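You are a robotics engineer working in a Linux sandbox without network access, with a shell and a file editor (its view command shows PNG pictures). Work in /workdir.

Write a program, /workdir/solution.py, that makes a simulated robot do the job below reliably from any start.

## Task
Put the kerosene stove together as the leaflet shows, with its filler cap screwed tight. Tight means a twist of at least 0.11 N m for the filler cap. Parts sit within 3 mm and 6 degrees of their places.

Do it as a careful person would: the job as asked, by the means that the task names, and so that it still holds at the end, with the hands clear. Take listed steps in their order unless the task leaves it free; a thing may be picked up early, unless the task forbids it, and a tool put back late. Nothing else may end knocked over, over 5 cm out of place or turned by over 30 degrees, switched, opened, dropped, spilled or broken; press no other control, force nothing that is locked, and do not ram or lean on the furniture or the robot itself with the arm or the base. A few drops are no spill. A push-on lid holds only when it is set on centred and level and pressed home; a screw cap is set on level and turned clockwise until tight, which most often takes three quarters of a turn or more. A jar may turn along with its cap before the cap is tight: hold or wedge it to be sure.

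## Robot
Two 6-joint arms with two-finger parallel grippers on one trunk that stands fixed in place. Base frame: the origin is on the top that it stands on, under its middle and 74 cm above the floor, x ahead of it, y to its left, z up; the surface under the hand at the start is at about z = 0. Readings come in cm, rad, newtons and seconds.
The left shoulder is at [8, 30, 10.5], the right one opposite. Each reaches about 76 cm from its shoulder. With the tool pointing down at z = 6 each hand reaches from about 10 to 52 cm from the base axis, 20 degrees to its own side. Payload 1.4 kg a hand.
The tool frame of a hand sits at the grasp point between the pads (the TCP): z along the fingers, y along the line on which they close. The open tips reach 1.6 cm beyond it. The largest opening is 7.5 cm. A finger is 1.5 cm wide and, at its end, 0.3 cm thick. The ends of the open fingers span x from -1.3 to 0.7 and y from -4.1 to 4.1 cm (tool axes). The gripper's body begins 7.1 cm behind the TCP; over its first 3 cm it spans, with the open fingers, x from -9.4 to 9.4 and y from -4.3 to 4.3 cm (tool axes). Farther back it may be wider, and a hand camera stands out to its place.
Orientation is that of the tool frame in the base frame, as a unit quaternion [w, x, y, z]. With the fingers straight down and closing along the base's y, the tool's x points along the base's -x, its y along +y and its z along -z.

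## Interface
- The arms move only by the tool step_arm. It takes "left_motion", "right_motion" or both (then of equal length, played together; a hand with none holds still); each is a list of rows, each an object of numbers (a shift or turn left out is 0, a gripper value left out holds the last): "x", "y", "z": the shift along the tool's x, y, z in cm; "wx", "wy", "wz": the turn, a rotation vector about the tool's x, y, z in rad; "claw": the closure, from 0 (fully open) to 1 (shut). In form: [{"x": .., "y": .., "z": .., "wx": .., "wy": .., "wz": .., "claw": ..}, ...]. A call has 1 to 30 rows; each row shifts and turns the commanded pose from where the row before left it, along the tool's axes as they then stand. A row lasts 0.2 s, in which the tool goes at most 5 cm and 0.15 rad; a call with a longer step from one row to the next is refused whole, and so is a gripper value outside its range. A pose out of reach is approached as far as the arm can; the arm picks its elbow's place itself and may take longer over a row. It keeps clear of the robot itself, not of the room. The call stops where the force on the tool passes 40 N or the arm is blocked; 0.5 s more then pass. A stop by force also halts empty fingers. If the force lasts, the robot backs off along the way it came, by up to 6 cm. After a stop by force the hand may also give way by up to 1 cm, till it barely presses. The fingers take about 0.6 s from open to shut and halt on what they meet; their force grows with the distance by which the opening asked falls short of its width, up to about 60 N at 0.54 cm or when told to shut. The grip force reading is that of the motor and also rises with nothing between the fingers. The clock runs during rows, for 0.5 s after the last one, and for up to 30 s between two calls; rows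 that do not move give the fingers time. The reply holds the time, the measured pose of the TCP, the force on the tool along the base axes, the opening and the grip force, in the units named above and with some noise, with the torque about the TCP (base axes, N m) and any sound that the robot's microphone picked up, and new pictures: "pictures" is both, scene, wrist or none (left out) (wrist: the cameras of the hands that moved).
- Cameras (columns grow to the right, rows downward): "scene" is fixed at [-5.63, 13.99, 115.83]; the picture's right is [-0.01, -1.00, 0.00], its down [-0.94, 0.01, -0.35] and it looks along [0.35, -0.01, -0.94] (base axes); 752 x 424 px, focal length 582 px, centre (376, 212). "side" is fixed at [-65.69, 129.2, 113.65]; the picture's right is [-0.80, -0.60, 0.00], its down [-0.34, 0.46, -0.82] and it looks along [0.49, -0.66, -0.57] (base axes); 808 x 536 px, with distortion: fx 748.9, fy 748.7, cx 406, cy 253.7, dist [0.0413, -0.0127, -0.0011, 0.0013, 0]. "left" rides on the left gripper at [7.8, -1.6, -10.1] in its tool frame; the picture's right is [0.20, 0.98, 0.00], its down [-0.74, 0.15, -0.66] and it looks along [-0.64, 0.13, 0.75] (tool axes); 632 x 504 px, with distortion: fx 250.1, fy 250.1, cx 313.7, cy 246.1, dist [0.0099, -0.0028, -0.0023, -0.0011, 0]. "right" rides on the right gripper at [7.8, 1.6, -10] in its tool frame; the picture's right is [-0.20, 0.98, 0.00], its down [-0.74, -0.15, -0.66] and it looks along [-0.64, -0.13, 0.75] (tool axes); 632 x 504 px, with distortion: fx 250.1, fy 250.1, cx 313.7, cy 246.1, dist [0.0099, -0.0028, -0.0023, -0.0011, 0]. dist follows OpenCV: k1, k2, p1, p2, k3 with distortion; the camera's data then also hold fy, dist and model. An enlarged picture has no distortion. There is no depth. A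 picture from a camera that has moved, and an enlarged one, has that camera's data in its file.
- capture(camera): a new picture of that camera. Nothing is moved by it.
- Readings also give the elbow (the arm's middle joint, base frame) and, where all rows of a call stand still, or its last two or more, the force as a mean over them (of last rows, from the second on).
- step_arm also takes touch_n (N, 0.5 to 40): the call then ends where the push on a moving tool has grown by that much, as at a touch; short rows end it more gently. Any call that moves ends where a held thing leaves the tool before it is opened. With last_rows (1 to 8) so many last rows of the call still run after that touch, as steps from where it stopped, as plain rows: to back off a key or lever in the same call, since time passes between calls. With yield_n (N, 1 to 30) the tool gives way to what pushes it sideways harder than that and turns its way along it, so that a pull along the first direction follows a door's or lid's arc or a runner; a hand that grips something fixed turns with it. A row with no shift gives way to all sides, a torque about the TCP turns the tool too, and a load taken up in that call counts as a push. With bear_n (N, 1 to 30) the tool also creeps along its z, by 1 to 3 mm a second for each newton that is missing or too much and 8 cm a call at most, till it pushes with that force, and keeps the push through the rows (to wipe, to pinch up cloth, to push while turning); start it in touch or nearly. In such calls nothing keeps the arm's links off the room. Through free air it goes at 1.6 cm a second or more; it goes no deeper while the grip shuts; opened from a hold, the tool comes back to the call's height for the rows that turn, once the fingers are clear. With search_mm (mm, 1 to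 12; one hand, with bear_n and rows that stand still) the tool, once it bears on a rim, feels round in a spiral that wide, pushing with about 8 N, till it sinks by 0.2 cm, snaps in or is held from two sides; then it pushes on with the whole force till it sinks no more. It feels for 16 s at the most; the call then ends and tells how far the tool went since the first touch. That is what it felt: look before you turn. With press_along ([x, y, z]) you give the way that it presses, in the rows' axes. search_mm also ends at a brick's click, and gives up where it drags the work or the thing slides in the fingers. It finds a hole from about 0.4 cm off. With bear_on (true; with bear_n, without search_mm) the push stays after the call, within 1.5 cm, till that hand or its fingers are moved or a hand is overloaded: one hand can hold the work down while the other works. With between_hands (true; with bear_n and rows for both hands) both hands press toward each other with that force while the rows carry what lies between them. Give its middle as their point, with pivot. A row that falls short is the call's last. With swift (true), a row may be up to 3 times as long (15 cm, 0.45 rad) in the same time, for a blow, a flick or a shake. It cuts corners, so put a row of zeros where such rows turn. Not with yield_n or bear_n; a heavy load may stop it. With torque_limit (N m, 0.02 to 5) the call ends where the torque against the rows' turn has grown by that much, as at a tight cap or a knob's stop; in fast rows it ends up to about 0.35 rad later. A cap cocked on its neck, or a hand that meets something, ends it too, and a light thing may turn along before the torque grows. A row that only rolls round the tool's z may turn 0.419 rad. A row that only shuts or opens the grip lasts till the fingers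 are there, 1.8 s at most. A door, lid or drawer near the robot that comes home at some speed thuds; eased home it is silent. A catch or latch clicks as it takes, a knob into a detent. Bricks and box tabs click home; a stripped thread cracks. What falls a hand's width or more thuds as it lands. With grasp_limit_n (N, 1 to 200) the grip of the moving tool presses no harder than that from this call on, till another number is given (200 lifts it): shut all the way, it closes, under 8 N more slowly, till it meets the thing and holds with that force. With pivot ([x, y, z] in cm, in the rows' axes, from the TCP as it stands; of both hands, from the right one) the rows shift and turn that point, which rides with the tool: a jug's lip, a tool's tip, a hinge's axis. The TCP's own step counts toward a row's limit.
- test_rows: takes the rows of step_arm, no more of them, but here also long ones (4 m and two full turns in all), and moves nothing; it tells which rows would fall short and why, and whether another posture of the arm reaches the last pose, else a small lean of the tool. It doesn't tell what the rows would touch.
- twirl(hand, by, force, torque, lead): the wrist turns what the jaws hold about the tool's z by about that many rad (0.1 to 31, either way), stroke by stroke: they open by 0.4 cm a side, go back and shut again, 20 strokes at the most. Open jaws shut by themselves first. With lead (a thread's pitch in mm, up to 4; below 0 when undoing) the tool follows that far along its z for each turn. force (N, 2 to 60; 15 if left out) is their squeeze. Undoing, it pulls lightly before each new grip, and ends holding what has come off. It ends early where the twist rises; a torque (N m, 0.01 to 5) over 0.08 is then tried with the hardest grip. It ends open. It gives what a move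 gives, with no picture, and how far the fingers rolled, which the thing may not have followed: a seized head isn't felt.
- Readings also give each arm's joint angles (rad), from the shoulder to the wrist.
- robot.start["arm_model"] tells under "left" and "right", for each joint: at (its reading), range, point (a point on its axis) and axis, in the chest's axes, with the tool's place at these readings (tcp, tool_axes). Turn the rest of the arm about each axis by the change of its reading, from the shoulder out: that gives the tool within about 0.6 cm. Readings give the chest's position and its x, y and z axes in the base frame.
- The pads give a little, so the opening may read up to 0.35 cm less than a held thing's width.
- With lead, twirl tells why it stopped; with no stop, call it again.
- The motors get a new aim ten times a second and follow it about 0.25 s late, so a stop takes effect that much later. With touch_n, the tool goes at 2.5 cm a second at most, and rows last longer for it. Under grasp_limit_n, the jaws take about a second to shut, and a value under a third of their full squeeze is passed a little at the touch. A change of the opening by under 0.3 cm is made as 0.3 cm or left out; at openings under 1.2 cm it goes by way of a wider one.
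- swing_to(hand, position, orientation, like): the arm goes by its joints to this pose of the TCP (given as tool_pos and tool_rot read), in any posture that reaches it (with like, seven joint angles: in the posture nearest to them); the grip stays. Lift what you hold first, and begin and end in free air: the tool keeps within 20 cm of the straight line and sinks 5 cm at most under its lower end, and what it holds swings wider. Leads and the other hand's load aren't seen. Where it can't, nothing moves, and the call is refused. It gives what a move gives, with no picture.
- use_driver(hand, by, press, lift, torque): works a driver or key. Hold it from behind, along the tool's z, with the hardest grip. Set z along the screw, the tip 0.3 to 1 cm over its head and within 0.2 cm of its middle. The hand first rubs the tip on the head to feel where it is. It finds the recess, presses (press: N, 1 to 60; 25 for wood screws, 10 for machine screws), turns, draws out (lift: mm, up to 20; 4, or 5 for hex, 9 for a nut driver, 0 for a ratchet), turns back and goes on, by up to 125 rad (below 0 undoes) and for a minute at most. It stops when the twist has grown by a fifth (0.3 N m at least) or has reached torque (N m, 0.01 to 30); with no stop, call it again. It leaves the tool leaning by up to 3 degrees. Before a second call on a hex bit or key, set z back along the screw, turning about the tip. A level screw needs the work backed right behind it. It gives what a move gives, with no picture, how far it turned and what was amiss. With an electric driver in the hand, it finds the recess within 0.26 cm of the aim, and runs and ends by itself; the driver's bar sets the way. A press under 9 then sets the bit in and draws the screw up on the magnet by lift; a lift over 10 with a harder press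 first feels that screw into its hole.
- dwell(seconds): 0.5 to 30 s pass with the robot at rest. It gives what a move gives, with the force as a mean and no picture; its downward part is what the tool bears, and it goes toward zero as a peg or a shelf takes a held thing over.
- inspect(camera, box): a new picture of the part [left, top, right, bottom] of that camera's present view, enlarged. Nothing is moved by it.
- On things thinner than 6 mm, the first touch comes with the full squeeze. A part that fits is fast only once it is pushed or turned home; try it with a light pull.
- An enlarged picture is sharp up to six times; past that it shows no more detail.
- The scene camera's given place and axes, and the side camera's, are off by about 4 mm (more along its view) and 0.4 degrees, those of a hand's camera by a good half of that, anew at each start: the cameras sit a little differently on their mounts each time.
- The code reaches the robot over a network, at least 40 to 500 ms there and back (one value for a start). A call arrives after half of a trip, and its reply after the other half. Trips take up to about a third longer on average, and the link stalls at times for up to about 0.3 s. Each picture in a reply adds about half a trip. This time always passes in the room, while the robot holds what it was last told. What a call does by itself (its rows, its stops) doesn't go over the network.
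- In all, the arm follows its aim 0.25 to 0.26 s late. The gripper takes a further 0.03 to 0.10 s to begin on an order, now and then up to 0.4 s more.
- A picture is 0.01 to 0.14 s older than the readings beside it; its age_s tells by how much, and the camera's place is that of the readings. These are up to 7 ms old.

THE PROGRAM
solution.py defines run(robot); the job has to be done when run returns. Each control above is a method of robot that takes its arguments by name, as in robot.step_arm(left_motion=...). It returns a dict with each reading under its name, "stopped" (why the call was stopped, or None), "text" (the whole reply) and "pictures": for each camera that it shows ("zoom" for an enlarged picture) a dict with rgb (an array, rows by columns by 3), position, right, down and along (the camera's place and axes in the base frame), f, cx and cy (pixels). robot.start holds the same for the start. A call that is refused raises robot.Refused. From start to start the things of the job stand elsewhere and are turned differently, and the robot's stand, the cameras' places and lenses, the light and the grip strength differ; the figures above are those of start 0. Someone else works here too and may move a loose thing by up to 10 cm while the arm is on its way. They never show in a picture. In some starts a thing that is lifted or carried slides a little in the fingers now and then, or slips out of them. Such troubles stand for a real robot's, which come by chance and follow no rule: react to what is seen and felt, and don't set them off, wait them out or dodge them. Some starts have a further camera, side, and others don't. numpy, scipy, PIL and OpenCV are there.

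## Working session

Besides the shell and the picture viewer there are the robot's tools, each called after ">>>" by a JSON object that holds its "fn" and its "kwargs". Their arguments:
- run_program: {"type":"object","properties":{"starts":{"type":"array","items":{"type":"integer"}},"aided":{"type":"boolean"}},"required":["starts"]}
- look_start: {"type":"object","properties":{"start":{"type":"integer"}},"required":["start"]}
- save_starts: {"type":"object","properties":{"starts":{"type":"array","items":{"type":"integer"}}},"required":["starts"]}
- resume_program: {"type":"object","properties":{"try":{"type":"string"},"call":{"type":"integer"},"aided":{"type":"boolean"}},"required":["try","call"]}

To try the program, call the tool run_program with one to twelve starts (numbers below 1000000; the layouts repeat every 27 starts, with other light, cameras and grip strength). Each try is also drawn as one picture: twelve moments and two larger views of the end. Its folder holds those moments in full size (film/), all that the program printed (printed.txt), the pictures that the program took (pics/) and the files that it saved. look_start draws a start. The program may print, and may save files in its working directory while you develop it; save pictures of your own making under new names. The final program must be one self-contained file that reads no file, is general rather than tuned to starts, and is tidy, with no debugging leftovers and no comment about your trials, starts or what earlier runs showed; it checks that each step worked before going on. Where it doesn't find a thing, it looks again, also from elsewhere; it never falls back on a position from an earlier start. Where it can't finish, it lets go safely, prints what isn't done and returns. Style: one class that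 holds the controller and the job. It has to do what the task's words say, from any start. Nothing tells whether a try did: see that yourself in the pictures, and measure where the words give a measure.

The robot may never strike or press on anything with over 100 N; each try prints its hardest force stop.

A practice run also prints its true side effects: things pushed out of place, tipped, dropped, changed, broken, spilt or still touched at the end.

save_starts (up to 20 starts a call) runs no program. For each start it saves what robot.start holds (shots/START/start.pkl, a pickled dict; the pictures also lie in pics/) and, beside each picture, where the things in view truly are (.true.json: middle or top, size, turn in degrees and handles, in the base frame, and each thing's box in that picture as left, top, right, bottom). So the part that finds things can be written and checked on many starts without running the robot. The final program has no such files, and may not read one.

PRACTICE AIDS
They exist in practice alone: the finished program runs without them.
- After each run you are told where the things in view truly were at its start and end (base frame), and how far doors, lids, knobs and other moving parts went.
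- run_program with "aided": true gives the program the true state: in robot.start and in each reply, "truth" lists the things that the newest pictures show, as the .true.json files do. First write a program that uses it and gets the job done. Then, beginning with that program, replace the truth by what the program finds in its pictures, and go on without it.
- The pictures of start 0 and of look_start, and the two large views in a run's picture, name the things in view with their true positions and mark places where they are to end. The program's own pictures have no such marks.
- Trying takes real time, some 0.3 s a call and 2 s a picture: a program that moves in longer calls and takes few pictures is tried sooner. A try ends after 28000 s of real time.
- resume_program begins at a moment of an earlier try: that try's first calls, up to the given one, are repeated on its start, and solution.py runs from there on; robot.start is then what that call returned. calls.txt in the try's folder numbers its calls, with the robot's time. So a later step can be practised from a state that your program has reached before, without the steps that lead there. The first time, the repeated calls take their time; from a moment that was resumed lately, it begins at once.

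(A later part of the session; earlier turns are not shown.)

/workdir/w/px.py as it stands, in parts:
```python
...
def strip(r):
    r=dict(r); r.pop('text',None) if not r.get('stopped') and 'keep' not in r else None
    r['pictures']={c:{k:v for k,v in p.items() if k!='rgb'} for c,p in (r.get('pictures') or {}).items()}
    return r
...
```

View /tmp/m.png

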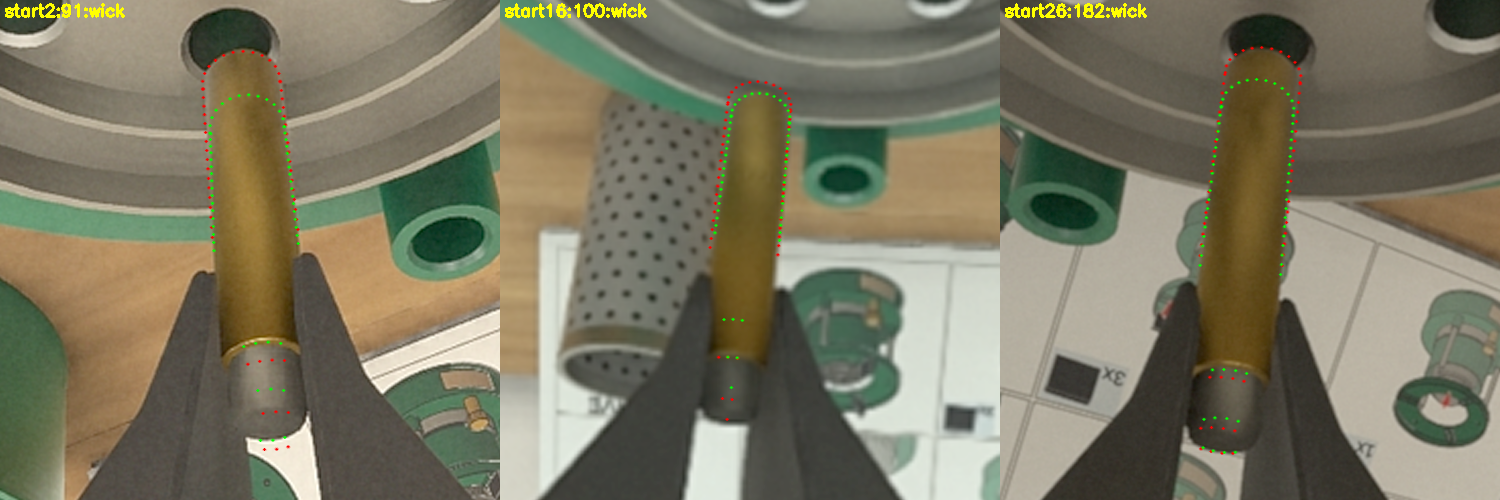

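```bash
cd /workdir/w; cat > jb.py <<'EOF'
"""job table: jb.py RUN [kinds]"""
import re,sys,glob,collections,numpy as np
np.set_printoptions(precision=2,suppress=True,linewidth=200)
def jobs(prefix):
    out=[]
    for f in sorted(glob.glob(f'/workdir/runs/{prefix}_start*/log.txt'),key=lambda f:int(f.split('start')[1].split('/')[0])):
        s=f.split('start')[1].split('/')[0]; cur=None
        for l in open(f):
            m=re.search(r'\[(\d+)\] ===== (.*?) (left|right) (\S+) tilt (\S+) w (\S+)',l)
            if m: cur=dict(s=s,n=m[1],kind=m[2],side=m[3][0],tilt=m[5],w=m[6],dips=[],miss=0,held=[],stage='take',relay='RELAY' in l,stove=[],trouble=''); out.append(cur)
            if cur is None: continue
            num=lambda: np.array(re.findall(r'\[([^\]]*)\]',l)[1].split(),float)
            if '] lifted' in l: cur['stage']='held'
            if '] dip' in l: cur['dips'].append(num()[5])
            if ']   miss' in l: cur['miss']+=1
            if '] down' in l: cur['down']=num(); cur['stage']='down'
            m=re.search(r'\[(\d+)\]   see (.*?) (True|False) share (\S+) shown (\S+) sur (\S+) rank (\d)',l)
            if m and cur['stage']=='held' and m[2]==cur['kind'] and not any(h[0]==m[1] for h in cur['held']): cur['held'].append((m[1],float(m[4]),int(m[7]),num()))
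            elif m and cur['stage']=='held' and m[3]=='True': cur['stove'].append(m[2])
            if '] seated' in l: cur['seated']=num(); cur['felt']=l.split('felt')[1].strip()
            if 'TROUBLE' in l: cur['trouble']=l.split('TROUBLE')[1].strip()[-22:]; cur=None
    return out
if __name__=='__main__':
    J=jobs(sys.argv[1])
    for k in dict.fromkeys(j['kind'] for j in J):
        rs=[j for j in J if j['kind']==k]
        first=[j for j in rs if j['dips'] and not j['relay']]
        print(k,len(rs),'first dip ok',sum(len(j['dips'])==1 and not j['trouble'] for j in first),'/',len(first),'nudges',round(np.mean([j['miss'] for j in first]),1))
        if k.split()[0] not in sys.argv[2:]: continue
        for r in rs:
            big=[h for h in r['held'] if h[2]>0]
            if big or len(r['dips'])>1 or r['trouble'] or 'all' in sys.argv:
                print('  ',r['s'],r['n'],r['side'],r['tilt'],r['w'],'R'*r['relay'],'held',[(h[1],h[2],*np.round(h[3][[0,1,3,4,5]],1).tolist()) if h[2] else h[1] for h in r['held'][:2]],'dips',np.round(r['dips']).astype(int).tolist(),'down',np.round(r.get('down',np.zeros(6))[5],1),r['trouble'])
EOF
python3 jb.py 014 cap wick drum wide narrow spreader leg plate support | cut -c1-190
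```

```text
cap 13 first dip ok 12 / 12 nudges 15.5
   13 29 r 0.15 3.1  held [0.83, (0.74, 1, 0.1, 0.0, -0.9, -0.6, 1.7)] dips [-1] down 0.6 
   16 30 l 0.15 3.1  held [0.86, (0.85, 1, -0.0, -0.1, -1.3, 0.5, 2.2)] dips [-2] down 0.3 
   26 42 l 0 3.1  held [0.91] dips [] down 0.0 ve is not where it was
wick tube 109 first dip ok 67 / 101 nudges 8.9
   0 91 l 0.5 1.2  held [0.77, (0.71, 1, -0.1, 0.3, -2.7, -0.9, -1.9)] dips [-4] down 0.4 
   0 111 l 0.5 1.2  held [0.9, (0.62, 1, -0.2, 0.4, -3.0, -1.5, -3.6)] dips [-5] down -3.7 
   1 94 l 0.5 1.2  held [0.68, (0.66, 1, -0.1, 0.1, -0.6, -1.3, -1.5)] dips [-2] down 0.5 
   1 116 l 0.5 1.2  held [0.81, (0.68, 1, -0.1, 0.0, -0.9, -1.0, -1.9)] dips [-6, -5] down -4.5 
   1 178 l 0.5 1.2  held [(0.79, 1, -0.3, 0.2, -2.2, -2.9, 0.6), 0.63] dips [-7, -3] down 1.2 
   2 77 r 0.35 1.2  held [0.54, (0.71, 2, -0.3, 1.9, -8.6, -1.3, 0.8)] dips [-8, -8, -8, -9, -9, -9] down 0.0 ck tube does not go in
   2 140 r 0.35 1.2  held [] dips [-6, -1] down 0.6 
   2 180 r 0.35 1.2  held [(0.8, 2, -2.0, 0.7, -2.8, -6.1, 4.3), 0.65] dips [-9, -8, -8, -8, -9, -5] down -23.0 
   2 252 r 0.35 1.2  held [0.75, (0.59, 1, -0.1, 0.4, -2.5, -0.4, -3.8)] dips [-5] down -22.6 s not sit in its place
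   2 286 r 0.5 1.2  held [0.68, 0.74] dips [-7, -7, -7, -8, -8, -7] down 0.0 ck tube does not go in
   2 373 r 0.35 1.2  held [(0.82, 2, 1.0, 2.7, -10.8, 4.2, 4.9), 0.71] dips [0] down -10.1 s not sit in its place
   2 414 r 0.5 1.2  held [0.65, (0.67, 1, -0.1, -0.0, 0.3, -1.0, -2.4)] dips [-6, -7, -6, -7, -7, -7] down 0.0 ck tube does not go in
   2 482 r 0.5 1.2  held [] dips [-8, -8, -8, -8, -8, -9] down 0.0 ck tube does not go in
   2 529 r 0.5 1.2  held [] dips [-8, -16, -8] down 0.0 ve is not where it was
   3 128 l 0.5 1.2  held [0.64, (0.83, 1, -0.0, 0.3, -1.3, -0.3, -1.4)] dips [-7, -6, -2] down 1.4 
   3 183 l 0.65 1.2  held [0.67, (0.72, 1, 0.1, 0.2, 0.5, 1.5, -6.0)] dips [-4] down -0.8 
   3 203 l 0.5 1.2  held [0.62, (0.77, 2, -0.2, -0.0, -3.1, -1.9, -3.3)] dips [-5] down 1.1 
   3 224 l 0.65 1.2  held [0.72, (0.76, 1, -0.2, 0.4, -2.6, -0.9, -2.0)] dips [-6, -3] down 0.1 
   4 80 l 0.5 1.2  held [0.78, 0.64] dips [-6, -7, -1] down 0.1 
   4 115 l 0.65 1.2  held [0.9, (0.75, 1, -0.1, 0.3, -2.2, -0.6, -2.0)] dips [-5] down -0.0 
   4 137 l 0.5 1.2  held [0.7, (0.64, 1, -0.1, 0.4, -3.0, -0.6, -3.5)] dips [-4] down 0.8 
   4 205 l 0.5 1.2  held [(0.62, 1, -0.1, 0.4, -2.7, -1.1, -2.4), 0.77] dips [-5] down 1.9 
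   4 224 l 0.65 1.2  held [0.71, (0.7, 2, 0.0, 0.8, -2.1, -0.0, -2.3)] dips [-3] down -2.2 
   5 101 r 0.2 1.2  held [0.69, (0.74, 1, -0.0, 0.3, 0.2, -0.2, 0.3)] dips [-2] down -0.5 
   5 204 r 0.2 1.2  held [0.69, (0.67, 1, -0.2, 0.2, -0.6, -0.5, -1.5)] dips [0] down 0.5 
   6 81 r 0.5 1.2  held [(0.86, 1, -0.2, 0.8, -7.3, -1.4, 0.1), (0.71, 2, -0.3, 1.8, -6.8, -0.8, 3.4)] dips [-8] down 0.0  the right arm's reach
   6 112 r 0.5 1.2  held [] dips [-10, -8, -1] down -19.6 s not sit in its place
   6 153 r 0.65 1.2  held [(0.85, 1, -0.8, 0.3, -2.4, -6.3, -1.1), (0.83, 1, 0.3, -0.1, 0.2, 0.9, -0.2)] dips [-6, -5] down -1.7 
   6 181 r 0.5 1.2  held [0.86, (0.69, 1, -1.1, 0.3, -1.5, -4.4, 0.8)] dips [-7, -6, -7, -7, -7, -8] down 0.0 ck tube does not go in
   6 247 r 0.5 1.2  held [] dips [-6, -6, -4] down -1.0 
   6 273 r 0.5 1.2  held [0.62, (0.69, 1, -0.2, 0.2, -1.4, -3.2, -2.9)] dips [-4] down -22.0 s not sit in its place
   6 311 r 0.5 1.2  held [0.77, (0.73, 1, -0.2, 0.0, -0.1, -0.1, -0.6)] dips [-6, 5] down -0.0 
   6 359 r 0.35 1.2  held [0.73, 0.76] dips [-6, -1] down 0.7 
   6 406 r 0.85 1.2  held [] dips [] down 0.0 be is not where it was
   6 423 l 0.65 1.2  held [] dips [] down 0.0 be is not where it was
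   6 443 l 0.85 1.2  held [] dips [] down 0.0 be is not where it was
   6 462 r 0.65 1.2  held [] dips [] down 0.0 be is not where it was
   7 85 r 0.35 1.2  held [(0.78, 1, -0.1, 0.8, -7.0, -1.0, -0.4), 0.63] dips [-7, -7, -1] down 0.6 
   7 199 r 0.35 1.2  held [(0.78, 1, -0.1, 0.2, -0.7, -0.0, -2.2), 0.77] dips [1] down 0.4 
   7 225 r 0.35 1.2  held [(0.68, 1, -0.1, 0.2, -1.8, -0.4, -1.2), 0.79] dips [-2] down 0.5 
   13 91 r 0.5 1.2  held [0.81, (0.68, 1, -0.1, 0.2, -2.0, -1.1, -1.8)] dips [-6, -4] down -18.3 
   13 121 r 0.5 1.2  held [(0.83, 1, 0.0, 0.1, -2.5, -1.0, 0.8), 0.65] dips [-7, -1] down -0.5 
   13 150 r 0.5 1.2  held [0.77, 0.63] dips [-7, 0] down -0.4 
   13 196 r 0.35 1.2  held [0.67, 0.75] dips [-8, -3] down -0.1 
   13 225 r 0.35 1.2  held [0.66, (0.79, 1, 0.3, -0.1, -1.7, 0.2, -1.7)] dips [-6, -6, -3] down -0.2 
   14 105 l 0.5 1.2  held [(0.91, 1, -0.2, 0.6, -4.8, -2.1, 1.2), 0.79] dips [-6, -7, -4] down -0.6 
   14 194 l 0.5 1.2  held [0.86, (0.82, 2, -0.1, -0.2, -3.2, -1.6, -3.6)] dips [-4] down -0.0 
   16 91 l 0.5 1.2  held [(0.89, 2, -0.3, 1.6, -10.2, -1.9, -5.9), 0.77] dips [0] down -16.1 s not sit in its place
   16 124 l 0.35 1.2  held [0.64, (0.61, 1, -0.0, 0.3, 0.2, -0.1, 0.1)] dips [0] down -0.4 
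   16 160 l 0.35 1.2  held [0.72, (0.72, 1, -0.0, -0.3, -0.7, -0.5, -1.3)] dips [-2] down -0.6 
   16 181 l 0.35 1.2  held [0.65, (0.74, 2, 0.0, -0.5, -2.5, -0.5, -3.4)] dips [-5] down -21.1 s not sit in its place
   16 216 l 0.85 1.2  held [] dips [] down 0.0 s missed the wick tube
   16 235 l 0.35 1.2  held [] dips [] down 0.0 be is not where it was
   16 252 l -0.15 1.2  held [] dips [] down 0.0 be is not where it was
   26 113 l 0.5 1.2  held [0.62, (0.66, 1, -0.0, 0.4, -1.8, -0.4, -2.2)] dips [-6, -6, -1] down 1.4 
   26 169 l 0.5 1.2  held [0.59, (0.68, 1, -0.4, 1.3, -7.1, -2.7, 0.2)] dips [-5] down -23.0 s not sit in its place
   26 208 l 0.65 1.2  held [] dips [] down 0.0 be is not where it was
   26 261 l 0.5 1.2  held [(0.73, 1, 0.0, 0.0, -1.6, 0.4, 2.2), 0.64] dips [-6, -3] down 0.1 
   26 292 l 0.65 1.2  held [(0.75, 1, -0.0, -0.0, -0.6, -0.7, -0.2), (0.73, 1, -0.2, 0.3, -1.1, -0.8, -1.2)] dips [-5] down -1.4 
   26 315 l 0.85 1.2  held [(0.81, 1, -0.3, 0.5, -2.8, -2.0, -0.5), 0.68] dips [-3] down 1.4 
drum 14 first dip ok 10 / 12 nudges 8.3
   6 479 r 0.5 0.3  held [0.84, 0.8] dips [-10, -10, -9, -11, -10, -10] down 0.0 he drum does not go in
   13 307 r 0.65 0.3  held [0.87, 0.89] dips [] down 0.0 ve is not where it was
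   14 254 l 0.65 0.3  held [0.89] dips [] down 0.0 ve is not where it was
   26 358 l 0.65 0.3  held [0.76, 0.87] dips [-9, -9, 0] down -0.2 
wide sleeve 18 first dip ok 10 / 10 nudges 5.0
   3 290 l 0.85 0.3  held [0.7] dips [] down 0.0 ve is not where it was
   3 313 l 0.85 0.3  held [] dips [] down 0.0 ve is not where it was
   3 328 l 0.85 0.3  held [] dips [] down 0.0 ve is not where it was
   3 343 l 0.85 0.3  held [] dips [] down 0.0 ve is not where it was
   14 288 l 0.85 0.3  held [] dips [] down 0.0 ve is not where it was
   16 287 l 0.85 0.3  held [0.77] dips [] down 0.0 ve is not where it was
narrow sleeve 14 first dip ok 9 / 12 nudges 11.9
   6 586 r 0.85 5.64  held [0.84, 0.91] dips [-15, -13, -15, -15, -15, -14] down 0.0  sleeve does not go in
   6 661 r 0.85 5.64  held [] dips [-22, -23, -15, -17] down 0.0 e right arm fell short
   6 715 r 0.85 5.64  held [] dips [-17, -16, -17, -18, -18, -17] down 0.0  sleeve does not go in
   6 786 r 0.85 5.64  held [] dips [] down 0.0 e right arm fell short
spreader 11 first dip ok 9 / 9 nudges 4.8
   13 372 r 0.65 1.58  held [] dips [] down 0.0 er is not where it was
   26 462 l 0.65 1.58  held [] dips [] down 0.0 s now the measured one
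leg 37 first dip ok 23 / 24 nudges 5.9
   0 331 l 0.85 1.4  held [0.85] dips [] down 0.0 ve is not where it was
   0 379 l 0.85 1.4  held [0.87] dips [] down 0.0 ve is not where it was
   0 400 l 0.85 1.4  held [] dips [] down 0.0 ve is not where it was
   0 415 l 0.85 1.4  held [] dips [] down 0.0 ve is not where it was
   0 430 l 0.85 1.4  held [] dips [] down 0.0 ve is not where it was
   1 390 l 0.85 1.4  held [0.83] dips [] down 0.0 ve is not where it was
   1 410 l 0.85 1.4  held [] dips [] down 0.0 ve is not where it was
   1 424 l 0.85 1.4  held [] dips [] down 0.0 ve is not where it was
   1 438 l 0.85 1.4  held [] dips [] down 0.0 ve is not where it was
   7 393 r 0.65 1.4  held [0.89] dips [] down 0.0 ve is not where it was
   7 415 r 0.65 1.4  held [] dips [] down 0.0 ve is not where it was
   7 429 r 0.65 1.4  held [] dips [] down 0.0 ve is not where it was
   7 443 r 0.65 1.4  held [] dips [] down 0.0 ve is not where it was
   14 362 l 0.5 1.4  held [0.73, 0.87] dips [-8, 1] down -1.3 
plate 8 first dip ok 5 / 6 nudges 3.8
   5 357 r 0.5 5.95  held [] dips [] down 0.0 te is not where it was
   26 577 l 0.65 5.95  held [(0.64, 1, -0.6, -0.0, 3.5, -0.0, -7.9), 0.7] dips [-6, 0] down 1.8 
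support 32 first dip ok 6 / 28 nudges 17.9
   4 453 l 0.65 1.12  held [0.67, (0.81, 1, 0.1, -0.2, -2.3, -0.3, 2.0)] dips [-10, -10, -11, -5] down -2.9 
   5 392 r 0.65 1.12  held [0.71, 0.78] dips [-9, -9, -3] down -4.0 s not sit in its place
   5 440 r 0.85 4.3  held [0.77, 0.59] dips [-9, -9, -9, -9, -11, -9] down 0.0 support does not go in
   5 514 r 0.85 1.12  held [0.75, (0.68, 1, 0.3, 0.6, -4.9, 1.2, -6.6)] dips [-9, -8, -2] down 0.7 
   5 547 r 0.85 1.12  held [0.79, 0.74] dips [-8, -10, -10, -9, -9, -11] down 0.0 support does not go in
   5 615 r 0.85 1.12  held [] dips [-9, -10, -9, -10, -9, -10] down 0.0 support does not go in
   5 665 r 0.85 1.12  held [] dips [-6, -8, -8, -8, -8, -11] down 0.0 support does not go in
   5 713 r 0.85 1.12  held [] dips [-8, -9, -8, -8, -9, -8] down 0.0 support does not go in
   13 536 l 0.85 4.3  held [] dips [] down 0.0 s now the measured one
   13 560 r 0.85 1.12  held [(0.81, 1, 0.1, -0.1, 1.3, 0.4, 3.7), 0.88] dips [-9, -8, -9, -1] down 0.0 
   14 461 l 0.65 4.3  held [0.75, 0.92] dips [-10, -10, -10, -10, -10, -10] down 0.0 support does not go in
   14 522 l 0.65 4.3  held [] dips [-10, -10, -9, -10, -10, -10] down 0.0 support does not go in
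   14 571 l 0.65 4.3  held [] dips [-9, -10, -10, -10, -10, -10] down 0.0 support does not go in
   14 620 l 0.65 4.3  held [] dips [-10, -10, -9, -3] down -1.1 
   14 666 r 0.85 4.3  held [0.81, 0.83] dips [-9, -9, -2] down 0.3 
   16 418 l 0.85 1.12  held [(0.88, 1, -0.0, 0.4, -2.0, -0.2, -2.5), (0.83, 1, 0.0, 0.3, -1.6, -0.1, -4.2)] dips [-7, -8, -9, -6, -9, -6] down 0.0 support does not go in
   16 479 l 0.85 1.12  held [] dips [-6, -8, -8, -8, -8, -9] down 0.0 support does not go in
   16 526 l 0.85 1.12  held [] dips [-9, -3] down -2.4 
   16 544 l 0.65 1.12  held [0.59, (0.69, 1, 0.0, 0.4, -6.0, -0.6, 0.7)] dips [-11, -11, -10, -11, -11, -11] down 0.0 support does not go in
   16 610 l 0.65 1.12  held [] dips [-11, -10, -10, -9, -7, -4] down -4.0 
   16 652 l 0.35 1.12 R held [] dips [] down 0.0 out of reach
   26 601 l 0.85 1.12  held [(0.81, 1, -0.0, 0.3, 3.3, -0.3, -2.2), 0.79] dips [-1] down -0.0 
   26 622 l 0.5 1.12  held [0.64, 0.7] dips [-10, -10, -9, -10, -9, -10] down 0.0 support does not go in
   26 679 l 0.5 1.12  held [] dips [-10, -10, -10, -10, -10, -10] down 0.0 support does not go in
   26 724 l 0.5 1.12  held [] dips [-12, -12, -11, -11, -11, -12] down 0.0 support does not go in
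   26 781 l 0.5 1.12 R held [] dips [-6] down -3.5 s not sit in its place
```

```bash
cd /workdir/w; wc -l src/*; cat src/e_job.py
```

```text
  684 src/a_base.py
  429 src/b_est.py
  154 src/c_motion.py
  209 src/d_plan.py
  289 src/e_job.py
 1765 total

    # ------------------------------------------------------------ looking

    def calibrate(self, arm):
        """Looks at the tank and at what stands around it from several sides to learn the arm's errors."""
        yaws = np.radians(np.arange(0, 360, 15))
        tools, costs = [], []
        for rank, landmark in enumerate((self.tank, self.plate, self.drum, self.wide, self.wick_rack)):
            if self.known(landmark) and landmark.parent is None:
                top = max(self.pose(member)[2, 3] + member.shape.height for member in self.family(landmark))
                for tilt, away in product((0.3, 0.5, 0.7, 0.9), (9, 14, 20)):
                    tools.append(shift(*self.pose(landmark)[:2, 3], top) @ turn(2, yaws) @ turn(1, np.pi - tilt) @ shift(1, 0, -away))
                    costs.append(self.strain(arm, tools[-1], (0, -4), FULL_OPENING) + 3 * np.sqrt(rank))
        postures, costs = self.posture(arm, np.vstack(tools)), np.hstack(costs)
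        sightings = 0
        for opening in (6.0, 4.0, 2.0) * 3:
            goal = postures[costs.argmin()]
            costs += 5 * np.exp(-length(np.nan_to_num(postures - goal)) ** 2 / 0.8)
            self.travel(arm, goal, opening)
            view = self.hand_view(arm)
            self.see_fingers(view, arm)
            sightings += bool(self.see_around(view, 0))
            if sightings == 3:
                self.note("errors", self.state[arm.errors] * 100, self.state[arm.foot.block] * 10, self.state[arm.camera.block] * 10)
                return
        raise Trouble(f"the {arm.side} hand's camera does not see the things")

    def survey(self):
        """Checks in the scene camera's picture that the loose things are where they were, and seeks the others."""
        view = self.scene_view()
        if self.table is None:
            self.learn_table(view)
        loose = [thing for thing in self.things if thing.kind in SOUGHT and (thing.parent is None or thing.base is None)]
        for thing in loose:
            if self.known(thing) and self.has_gone(view, thing):
                thing.base = None
        for thing in loose:
            if not self.known(thing):
                self.find(view, thing)
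                self.note("  find", thing.kind, self.known(thing) and to_step(self.pose(thing)))

    # ------------------------------------------------------------ handling parts

    def approach(self, arm, tool, opening):
        """Goes to a low pose by way of a high one, from which it checks that nothing below has been moved."""
        goal = self.posture(arm, tool)
        high = raised(self.pose(arm.foot), goal, 16 - tool[2, 3])
        if tool[2, 3] < 13 and not arm.shunned and self.gaps(arm, high[None], hand_balls(opening), [arm.body])[0] > 1:
            self.travel(arm, high, opening)
            view = self.hand_view(arm)
            for thing in self.near(view, 30):
                if self.has_gone(view, thing):
                    raise Trouble(f"the {thing.kind} is not where it was")
        self.travel(arm, goal, opening)

    def take(self, job):
        """Looks at a part from above, grips it and lifts it clear."""
        arm, thing, grip = job.arm, job.thing, job.grip
        rise = self.rise(thing, grip)
        self.approach(arm, shift(z=rise) @ self.pose(thing) @ job.hold @ job.skew, grip.opening)
        view = self.hand_view(arm)
        self.see_around(view)
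        if not self.see(view, thing, 0.35, extras=JOGGED):
            raise Trouble(f"the {thing.kind} is not where it was")
        goal = self.pose(thing) @ job.hold @ job.skew
        self.glide(arm, [shift(z=rise - 0.8) @ goal, goal])
        self.settle(arm, arm.hand, goal, (0.03, 0.03, 0.03, 0.1, 0.1, 0.12))
        lift = self.free_height(thing, self.pose(thing))
        astray = to_step(self.pose(thing, arm.hand) @ job.hold @ job.skew)
        self.set_fingers(arm, 0)
        self.note("width", arm.opening, self.reply[arm.side + "_finger_force"], "astray", astray * 10)
        if not self.is_gripping(arm, grip):
            raise Trouble(f"the fingers missed the {thing.kind}")
        self.put(thing, arm.hand, to_pose(astray * (0, 1, 0, 1, 0, 1)) @ inverse(job.hold),
                 (0.04, 0.02, 0.06, 0.1, 0.05, 0.08) if grip.wall else (0.008, 0.015, 0.015, 0.06, 0.02, 0.06))
        arm.held, arm.grip = thing, grip
        self.lift(arm, lift + 0.5)
        self.note("lifted", lift, self.pose(thing)[2, 3], arm.opening)

    def is_gripping(self, arm, grip):
        return abs(arm.opening - grip.width) < 0.5 and arm.opening > 0.05

    def see_stove(self, view):
        """Whether a view shows the stove where it is expected."""
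        if self.see(view, self.tank, 0.45, shown=0.08, extras=JOGGED[:2]) | any(
                [self.see(view, member, 0.45, shown=0.08) for member in self.family(self.tank)[1:]
                 if member.shape.radius > 2.5 or member.kind == "leg"]):
            return True
        return self.see(view, self.tank, 0.45, shown=0.05, whole=True, extras=JOGGED)

    def aim(self, job, zoom=False):
        """Looks at the held part and at what it goes into."""
        arm, seat = job.arm, self.pose(job.seat.parent) @ job.target
        view = self.hand_view(arm, apply(seat, (0, 0, job.seat.depth + 1.5)) if zoom else None)
        if not self.is_gripping(arm, arm.grip):
            raise Trouble(f"the {job.thing.kind} slipped out of the fingers")
        if not self.see(view, job.thing, 0.3, extras=SLID):
            self.note("HELD NOT SEEN")
        if job.seat.parent not in self.family(self.tank):
            self.see_around(view)
        elif not self.see_stove(view):
            raise Trouble("the stove is not where it was")

    def set_in(self, job):
        """Carries the held part over its seat, lines it up and lowers it in."""
        arm, thing, seat = job.arm, job.thing, job.seat

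        def target(height, aside=(0, 0)):
            return shift(*aside, height) @ self.pose(seat.parent) @ job.target

        def tool(height):
            return target(height) @ self.pose(arm.hand, thing)

        lift = max(self.free_height(thing, target(0)), seat.depth + 1.5)
        self.travel(arm, raised(self.pose(arm.foot), self.posture(arm, tool(seat.depth + 1.5)), lift - seat.depth - 1.5))
        self.aim(job)
        if not np.isfinite(self.strain(arm, tool(0)[None], (0, seat.depth + 0.5), arm.opening, [thing])):
            raise Trouble(f"the {thing.kind} cannot be set in as it is held")
        self.glide(arm, [tool(max(lift - 1.5, seat.depth + 1.2)), tool(seat.depth + 0.5)])
        small = thing.shape.radius < 2.5
        fine = 0.05 if small and thing is not self.cap else 0.1
        slack = np.array([0.015, 0.015, {"plate": 0.008, "support": 0.015}.get(thing.kind, 0.3), fine, fine, 0.25])
        sight = np.arctan2(*(target(0) - self.pose(arm.camera))[1::-1, 3])
        for aside in [(0, 0)] * 2 + [polar(0.16, sight + k * np.pi / 2) for k in (0, 2, 1, 3)]:
            self.aim(job, small)
            self.settle(arm, thing, target(seat.depth + 0.4, aside), slack)
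            deep = max(seat.depth - 0.8, -0.2)
            self.nudge(arm, thing, target(deep, aside), slack * (1.5, 1.5, 1, 1, 1, 0.6), free=False)
            self.note("dip", self.miss(thing, target(deep)) * 10, "F", self.reply[arm.side + "_force"])
            if seat.depth < 0.5 or self.miss(thing, target(seat.depth))[5] > 0.25:
                break
            self.lift(arm, 0.5)
        else:
            raise Trouble(f"the {thing.kind} does not go in")
        self.glide(arm, [tool(-0.25)], 0.3, free=False, bearing=False)
        self.note("down", self.miss(thing, target(0)) * 10, "F", self.reply[arm.side + "_force"])

    def let_go(self, job):
        """Opens the fingers, draws back and checks that the part sits as it should."""
        arm, thing, seat = job.arm, job.thing, job.seat
        felt = -self.miss(thing, self.pose(seat.parent) @ job.target)[5]
        self.set_fingers(arm, job.grip.release)
        arm.held = None
        self.put(thing, seat.parent, job.target, (0.02, 0.02, 0.02, 0.05, 0.05, 0.1) if seat.parent else ON_TABLE)
        self.lift(arm, self.rise(thing, job.grip))
        view = self.hand_view(arm)
        if seat.parent in self.family(self.tank):
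            self.see_stove(view)
        seen = self.see(view, thing, 0.35, extras=JOGGED)
        astray = to_step(inverse(job.target) @ self.pose(thing, seat.parent))
        self.note("seated", astray * 10, "felt", felt * 10, seen)
        if not seen and felt > 0.3 or length(astray[:2]) > 0.09 or length(astray[3:]) > 0.4:
            raise Trouble(f"the {thing.kind} does not sit in its place")

    def screw(self, job):
        """Turns the cap clockwise, stroke by stroke, until it resists three times running."""
        arm, cap, grip = job.arm, self.cap, job.grip
        height = CAP_LOOSE

        def tool(yaw, rise=0.0):
            return self.pose(self.tank) @ shift(*FILLER, height + rise) @ turn(2, yaw) @ grip.pose

        def yaw_now(near):
            across = self.pose(arm.hand, self.tank)[:2, 1]
            return near + (np.arctan2(-across[0], across[1]) - near + np.pi) % (2 * np.pi) - np.pi

        across = grip.pose[:2, 1]
        grip = Record(**{**vars(grip), "pose": turn(2, -np.arctan2(-across[0], across[1])) @ grip.pose})
        start = yaw_now(0)
        offsets = np.radians(np.arange(0, 181, 10))
        usable = [np.cumprod(self.strain(arm, tool(start + sign * offsets), (0,), grip.release, [cap]) < 8).sum()
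                  for sign in (-1, 1)]
        low = start - offsets[max(usable[0] - 1, 1)]
        high = min(start + offsets[max(usable[1] - 1, 0)], low + np.pi)
        self.note("stroke", np.degrees([low, start, high]))
        turned, stops = 0.0, []
        while turned < 25:
            while start > low + 0.15:
                try:
                    self.glide(arm, [tool(yaw, -0.15) for yaw in np.linspace(start, low, int((start - low) / 0.3) + 2)[1:]],
                               0.5, free=False, bearing=False, torque_limit=0.2)
                    turned, start = turned + start - low, low
                except Stopped as stop:
                    if "torque" not in str(stop):
                        raise
                    turned, start = turned + start - yaw_now(start), yaw_now(start)
                    stops.append(turned)
                self.note("turn", turned, stops, "miss", self.miss(arm.hand, tool(start)) * 10, "F", self.reply[arm.side + "_force"], "T", self.reply[arm.side + "_wrist_torque"], arm.opening)
                if len(stops) > 2 and stops[-1] - stops[-3] < 0.3:
                    job.target = shift(*FILLER, CAP_TIGHT)
                    return
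            self.set_fingers(arm, grip.release)
            arm.held = None
            self.put(cap, self.tank, shift(*FILLER, height), (0.03, 0.03, 0, 0.04, 0.04, 0.2))
            start = high
            self.glide(arm, [tool(yaw) for yaw in np.linspace(low, high, 12)[1:]], 0.85)
            view = self.hand_view(arm)
            self.see(view, self.tank, extras=JOGGED[:2])
            self.see(view, cap)
            height = self.pose(cap, self.tank)[2, 3]
            self.note("cap", to_step(shift(*np.negative(FILLER)) @ self.pose(cap, self.tank)), to_step(self.pose(self.tank)))
            self.settle(arm, arm.hand, tool(high), (0.02, 0.02, 0.2, 0.08, 0.08, 0.12))
            self.set_fingers(arm, 0)
        raise Trouble("the cap does not get tight")

    def mount(self, things, seats):
        """Brings one of the things into one of the seats, or to a spot on the way there."""
        job = self.plan(things, seats)
        final = job.seat in seats
        self.note("=====", job.thing.kind, job.arm.side, job.cost, "tilt", job.grip.tilt, "w", job.grip.width, "t", self.reply["t"], "" if final else f"RELAY {job.target[:2, 3]}")
        for arm in self.arms:
            if arm is not job.arm:
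                self.park(arm)
        if not job.arm.held:
            self.take(job)
        self.set_in(job)
        if job.thing is self.cap and final:
            self.screw(job)
        self.let_go(job)
        if final:
            job.thing.seat = job.seat
        for arm in self.arms:
            arm.shunned = []

    def recover(self):
        """Draws the arms back, keeping what they still hold, and looks where things are now."""
        for arm in self.arms:
            if not self.is_parked(arm):
                self.hand_view(arm)
                arm.shunned.append(self.true_joints(arm))
                if arm.held and not self.is_gripping(arm, arm.grip):
                    arm.held.parent = arm.held.base = arm.held = None
                if not arm.held:
                    self.set_fingers(arm, arm.opening + 1.2)
                with suppress(Trouble):
                    self.lift(arm, 4)
                self.hand_view(arm)
                if not arm.held:
                    self.park(arm)
        self.survey()

    # ------------------------------------------------------------ the job

    def leaflet_steps(self):
        """The leaflet's steps: the parts of each, and the seats that they go into."""
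        def seat(parent, place, mouth, floor):
            return Record(parent=parent, pose=place @ shift(z=floor), depth=mouth - floor)

        middle = np.eye(4)
        return [([self.cap], [seat(self.tank, shift(*FILLER), NECK_TOP, CAP_LOOSE)]),
                (self.wicks, [seat(self.tank, shift(*at), BURNER_TOP, TANK_TOP) for at in WICK_HOLES]),
                ([self.drum], [seat(self.tank, middle, 9.41, BURNER_FLOOR)]),
                ([self.wide], [seat(self.tank, middle, 9.38, BURNER_FLOOR)]),
                ([self.narrow], [seat(self.tank, middle, 9.64, BURNER_FLOOR)]),
                ([self.spreader], [seat(self.narrow, middle, 11.4, 10.35)]),
                (self.legs, [seat(self.tank, shift(*at), SOCKET_TOP, TANK_TOP) for at in SOCKETS]),
                ([self.plate], [seat(self.tank, middle, TANK_TOP + 14.9, TANK_TOP + 13.45)]),
                (self.supports, [seat(self.plate, slot, 1.26, 0.6) for slot in SLOTS])]

    def build(self):
        for arm in self.arms:
            self.unfold(arm)
        self.survey()
        for arm in self.arms:
            try:
                self.calibrate(arm)
            except Trouble as trouble:
                self.note("TROUBLE", trouble)
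            self.park(arm)
        if not all(map(self.known, self.things)):
            self.survey()
        for parts, seats in self.steps:
            troubles = 0
            while troubles < 4:
                things = [part for part in parts if self.known(part) and part.seat is None]
                if not things or not self.known(seats[0].parent):
                    break
                try:
                    self.mount(things, [seat for seat in seats if all(part.seat is not seat for part in parts)])
                    troubles = 0
                except Trouble as trouble:
                    self.note("TROUBLE", trouble)
                    troubles += 1
                    self.recover()
            if any(arm.held for arm in self.arms):
                break
        self.note("UNDONE", [part.kind for parts, _ in self.steps for part in parts if part.seat is None])
        for arm in self.arms:
            self.park(arm)
```

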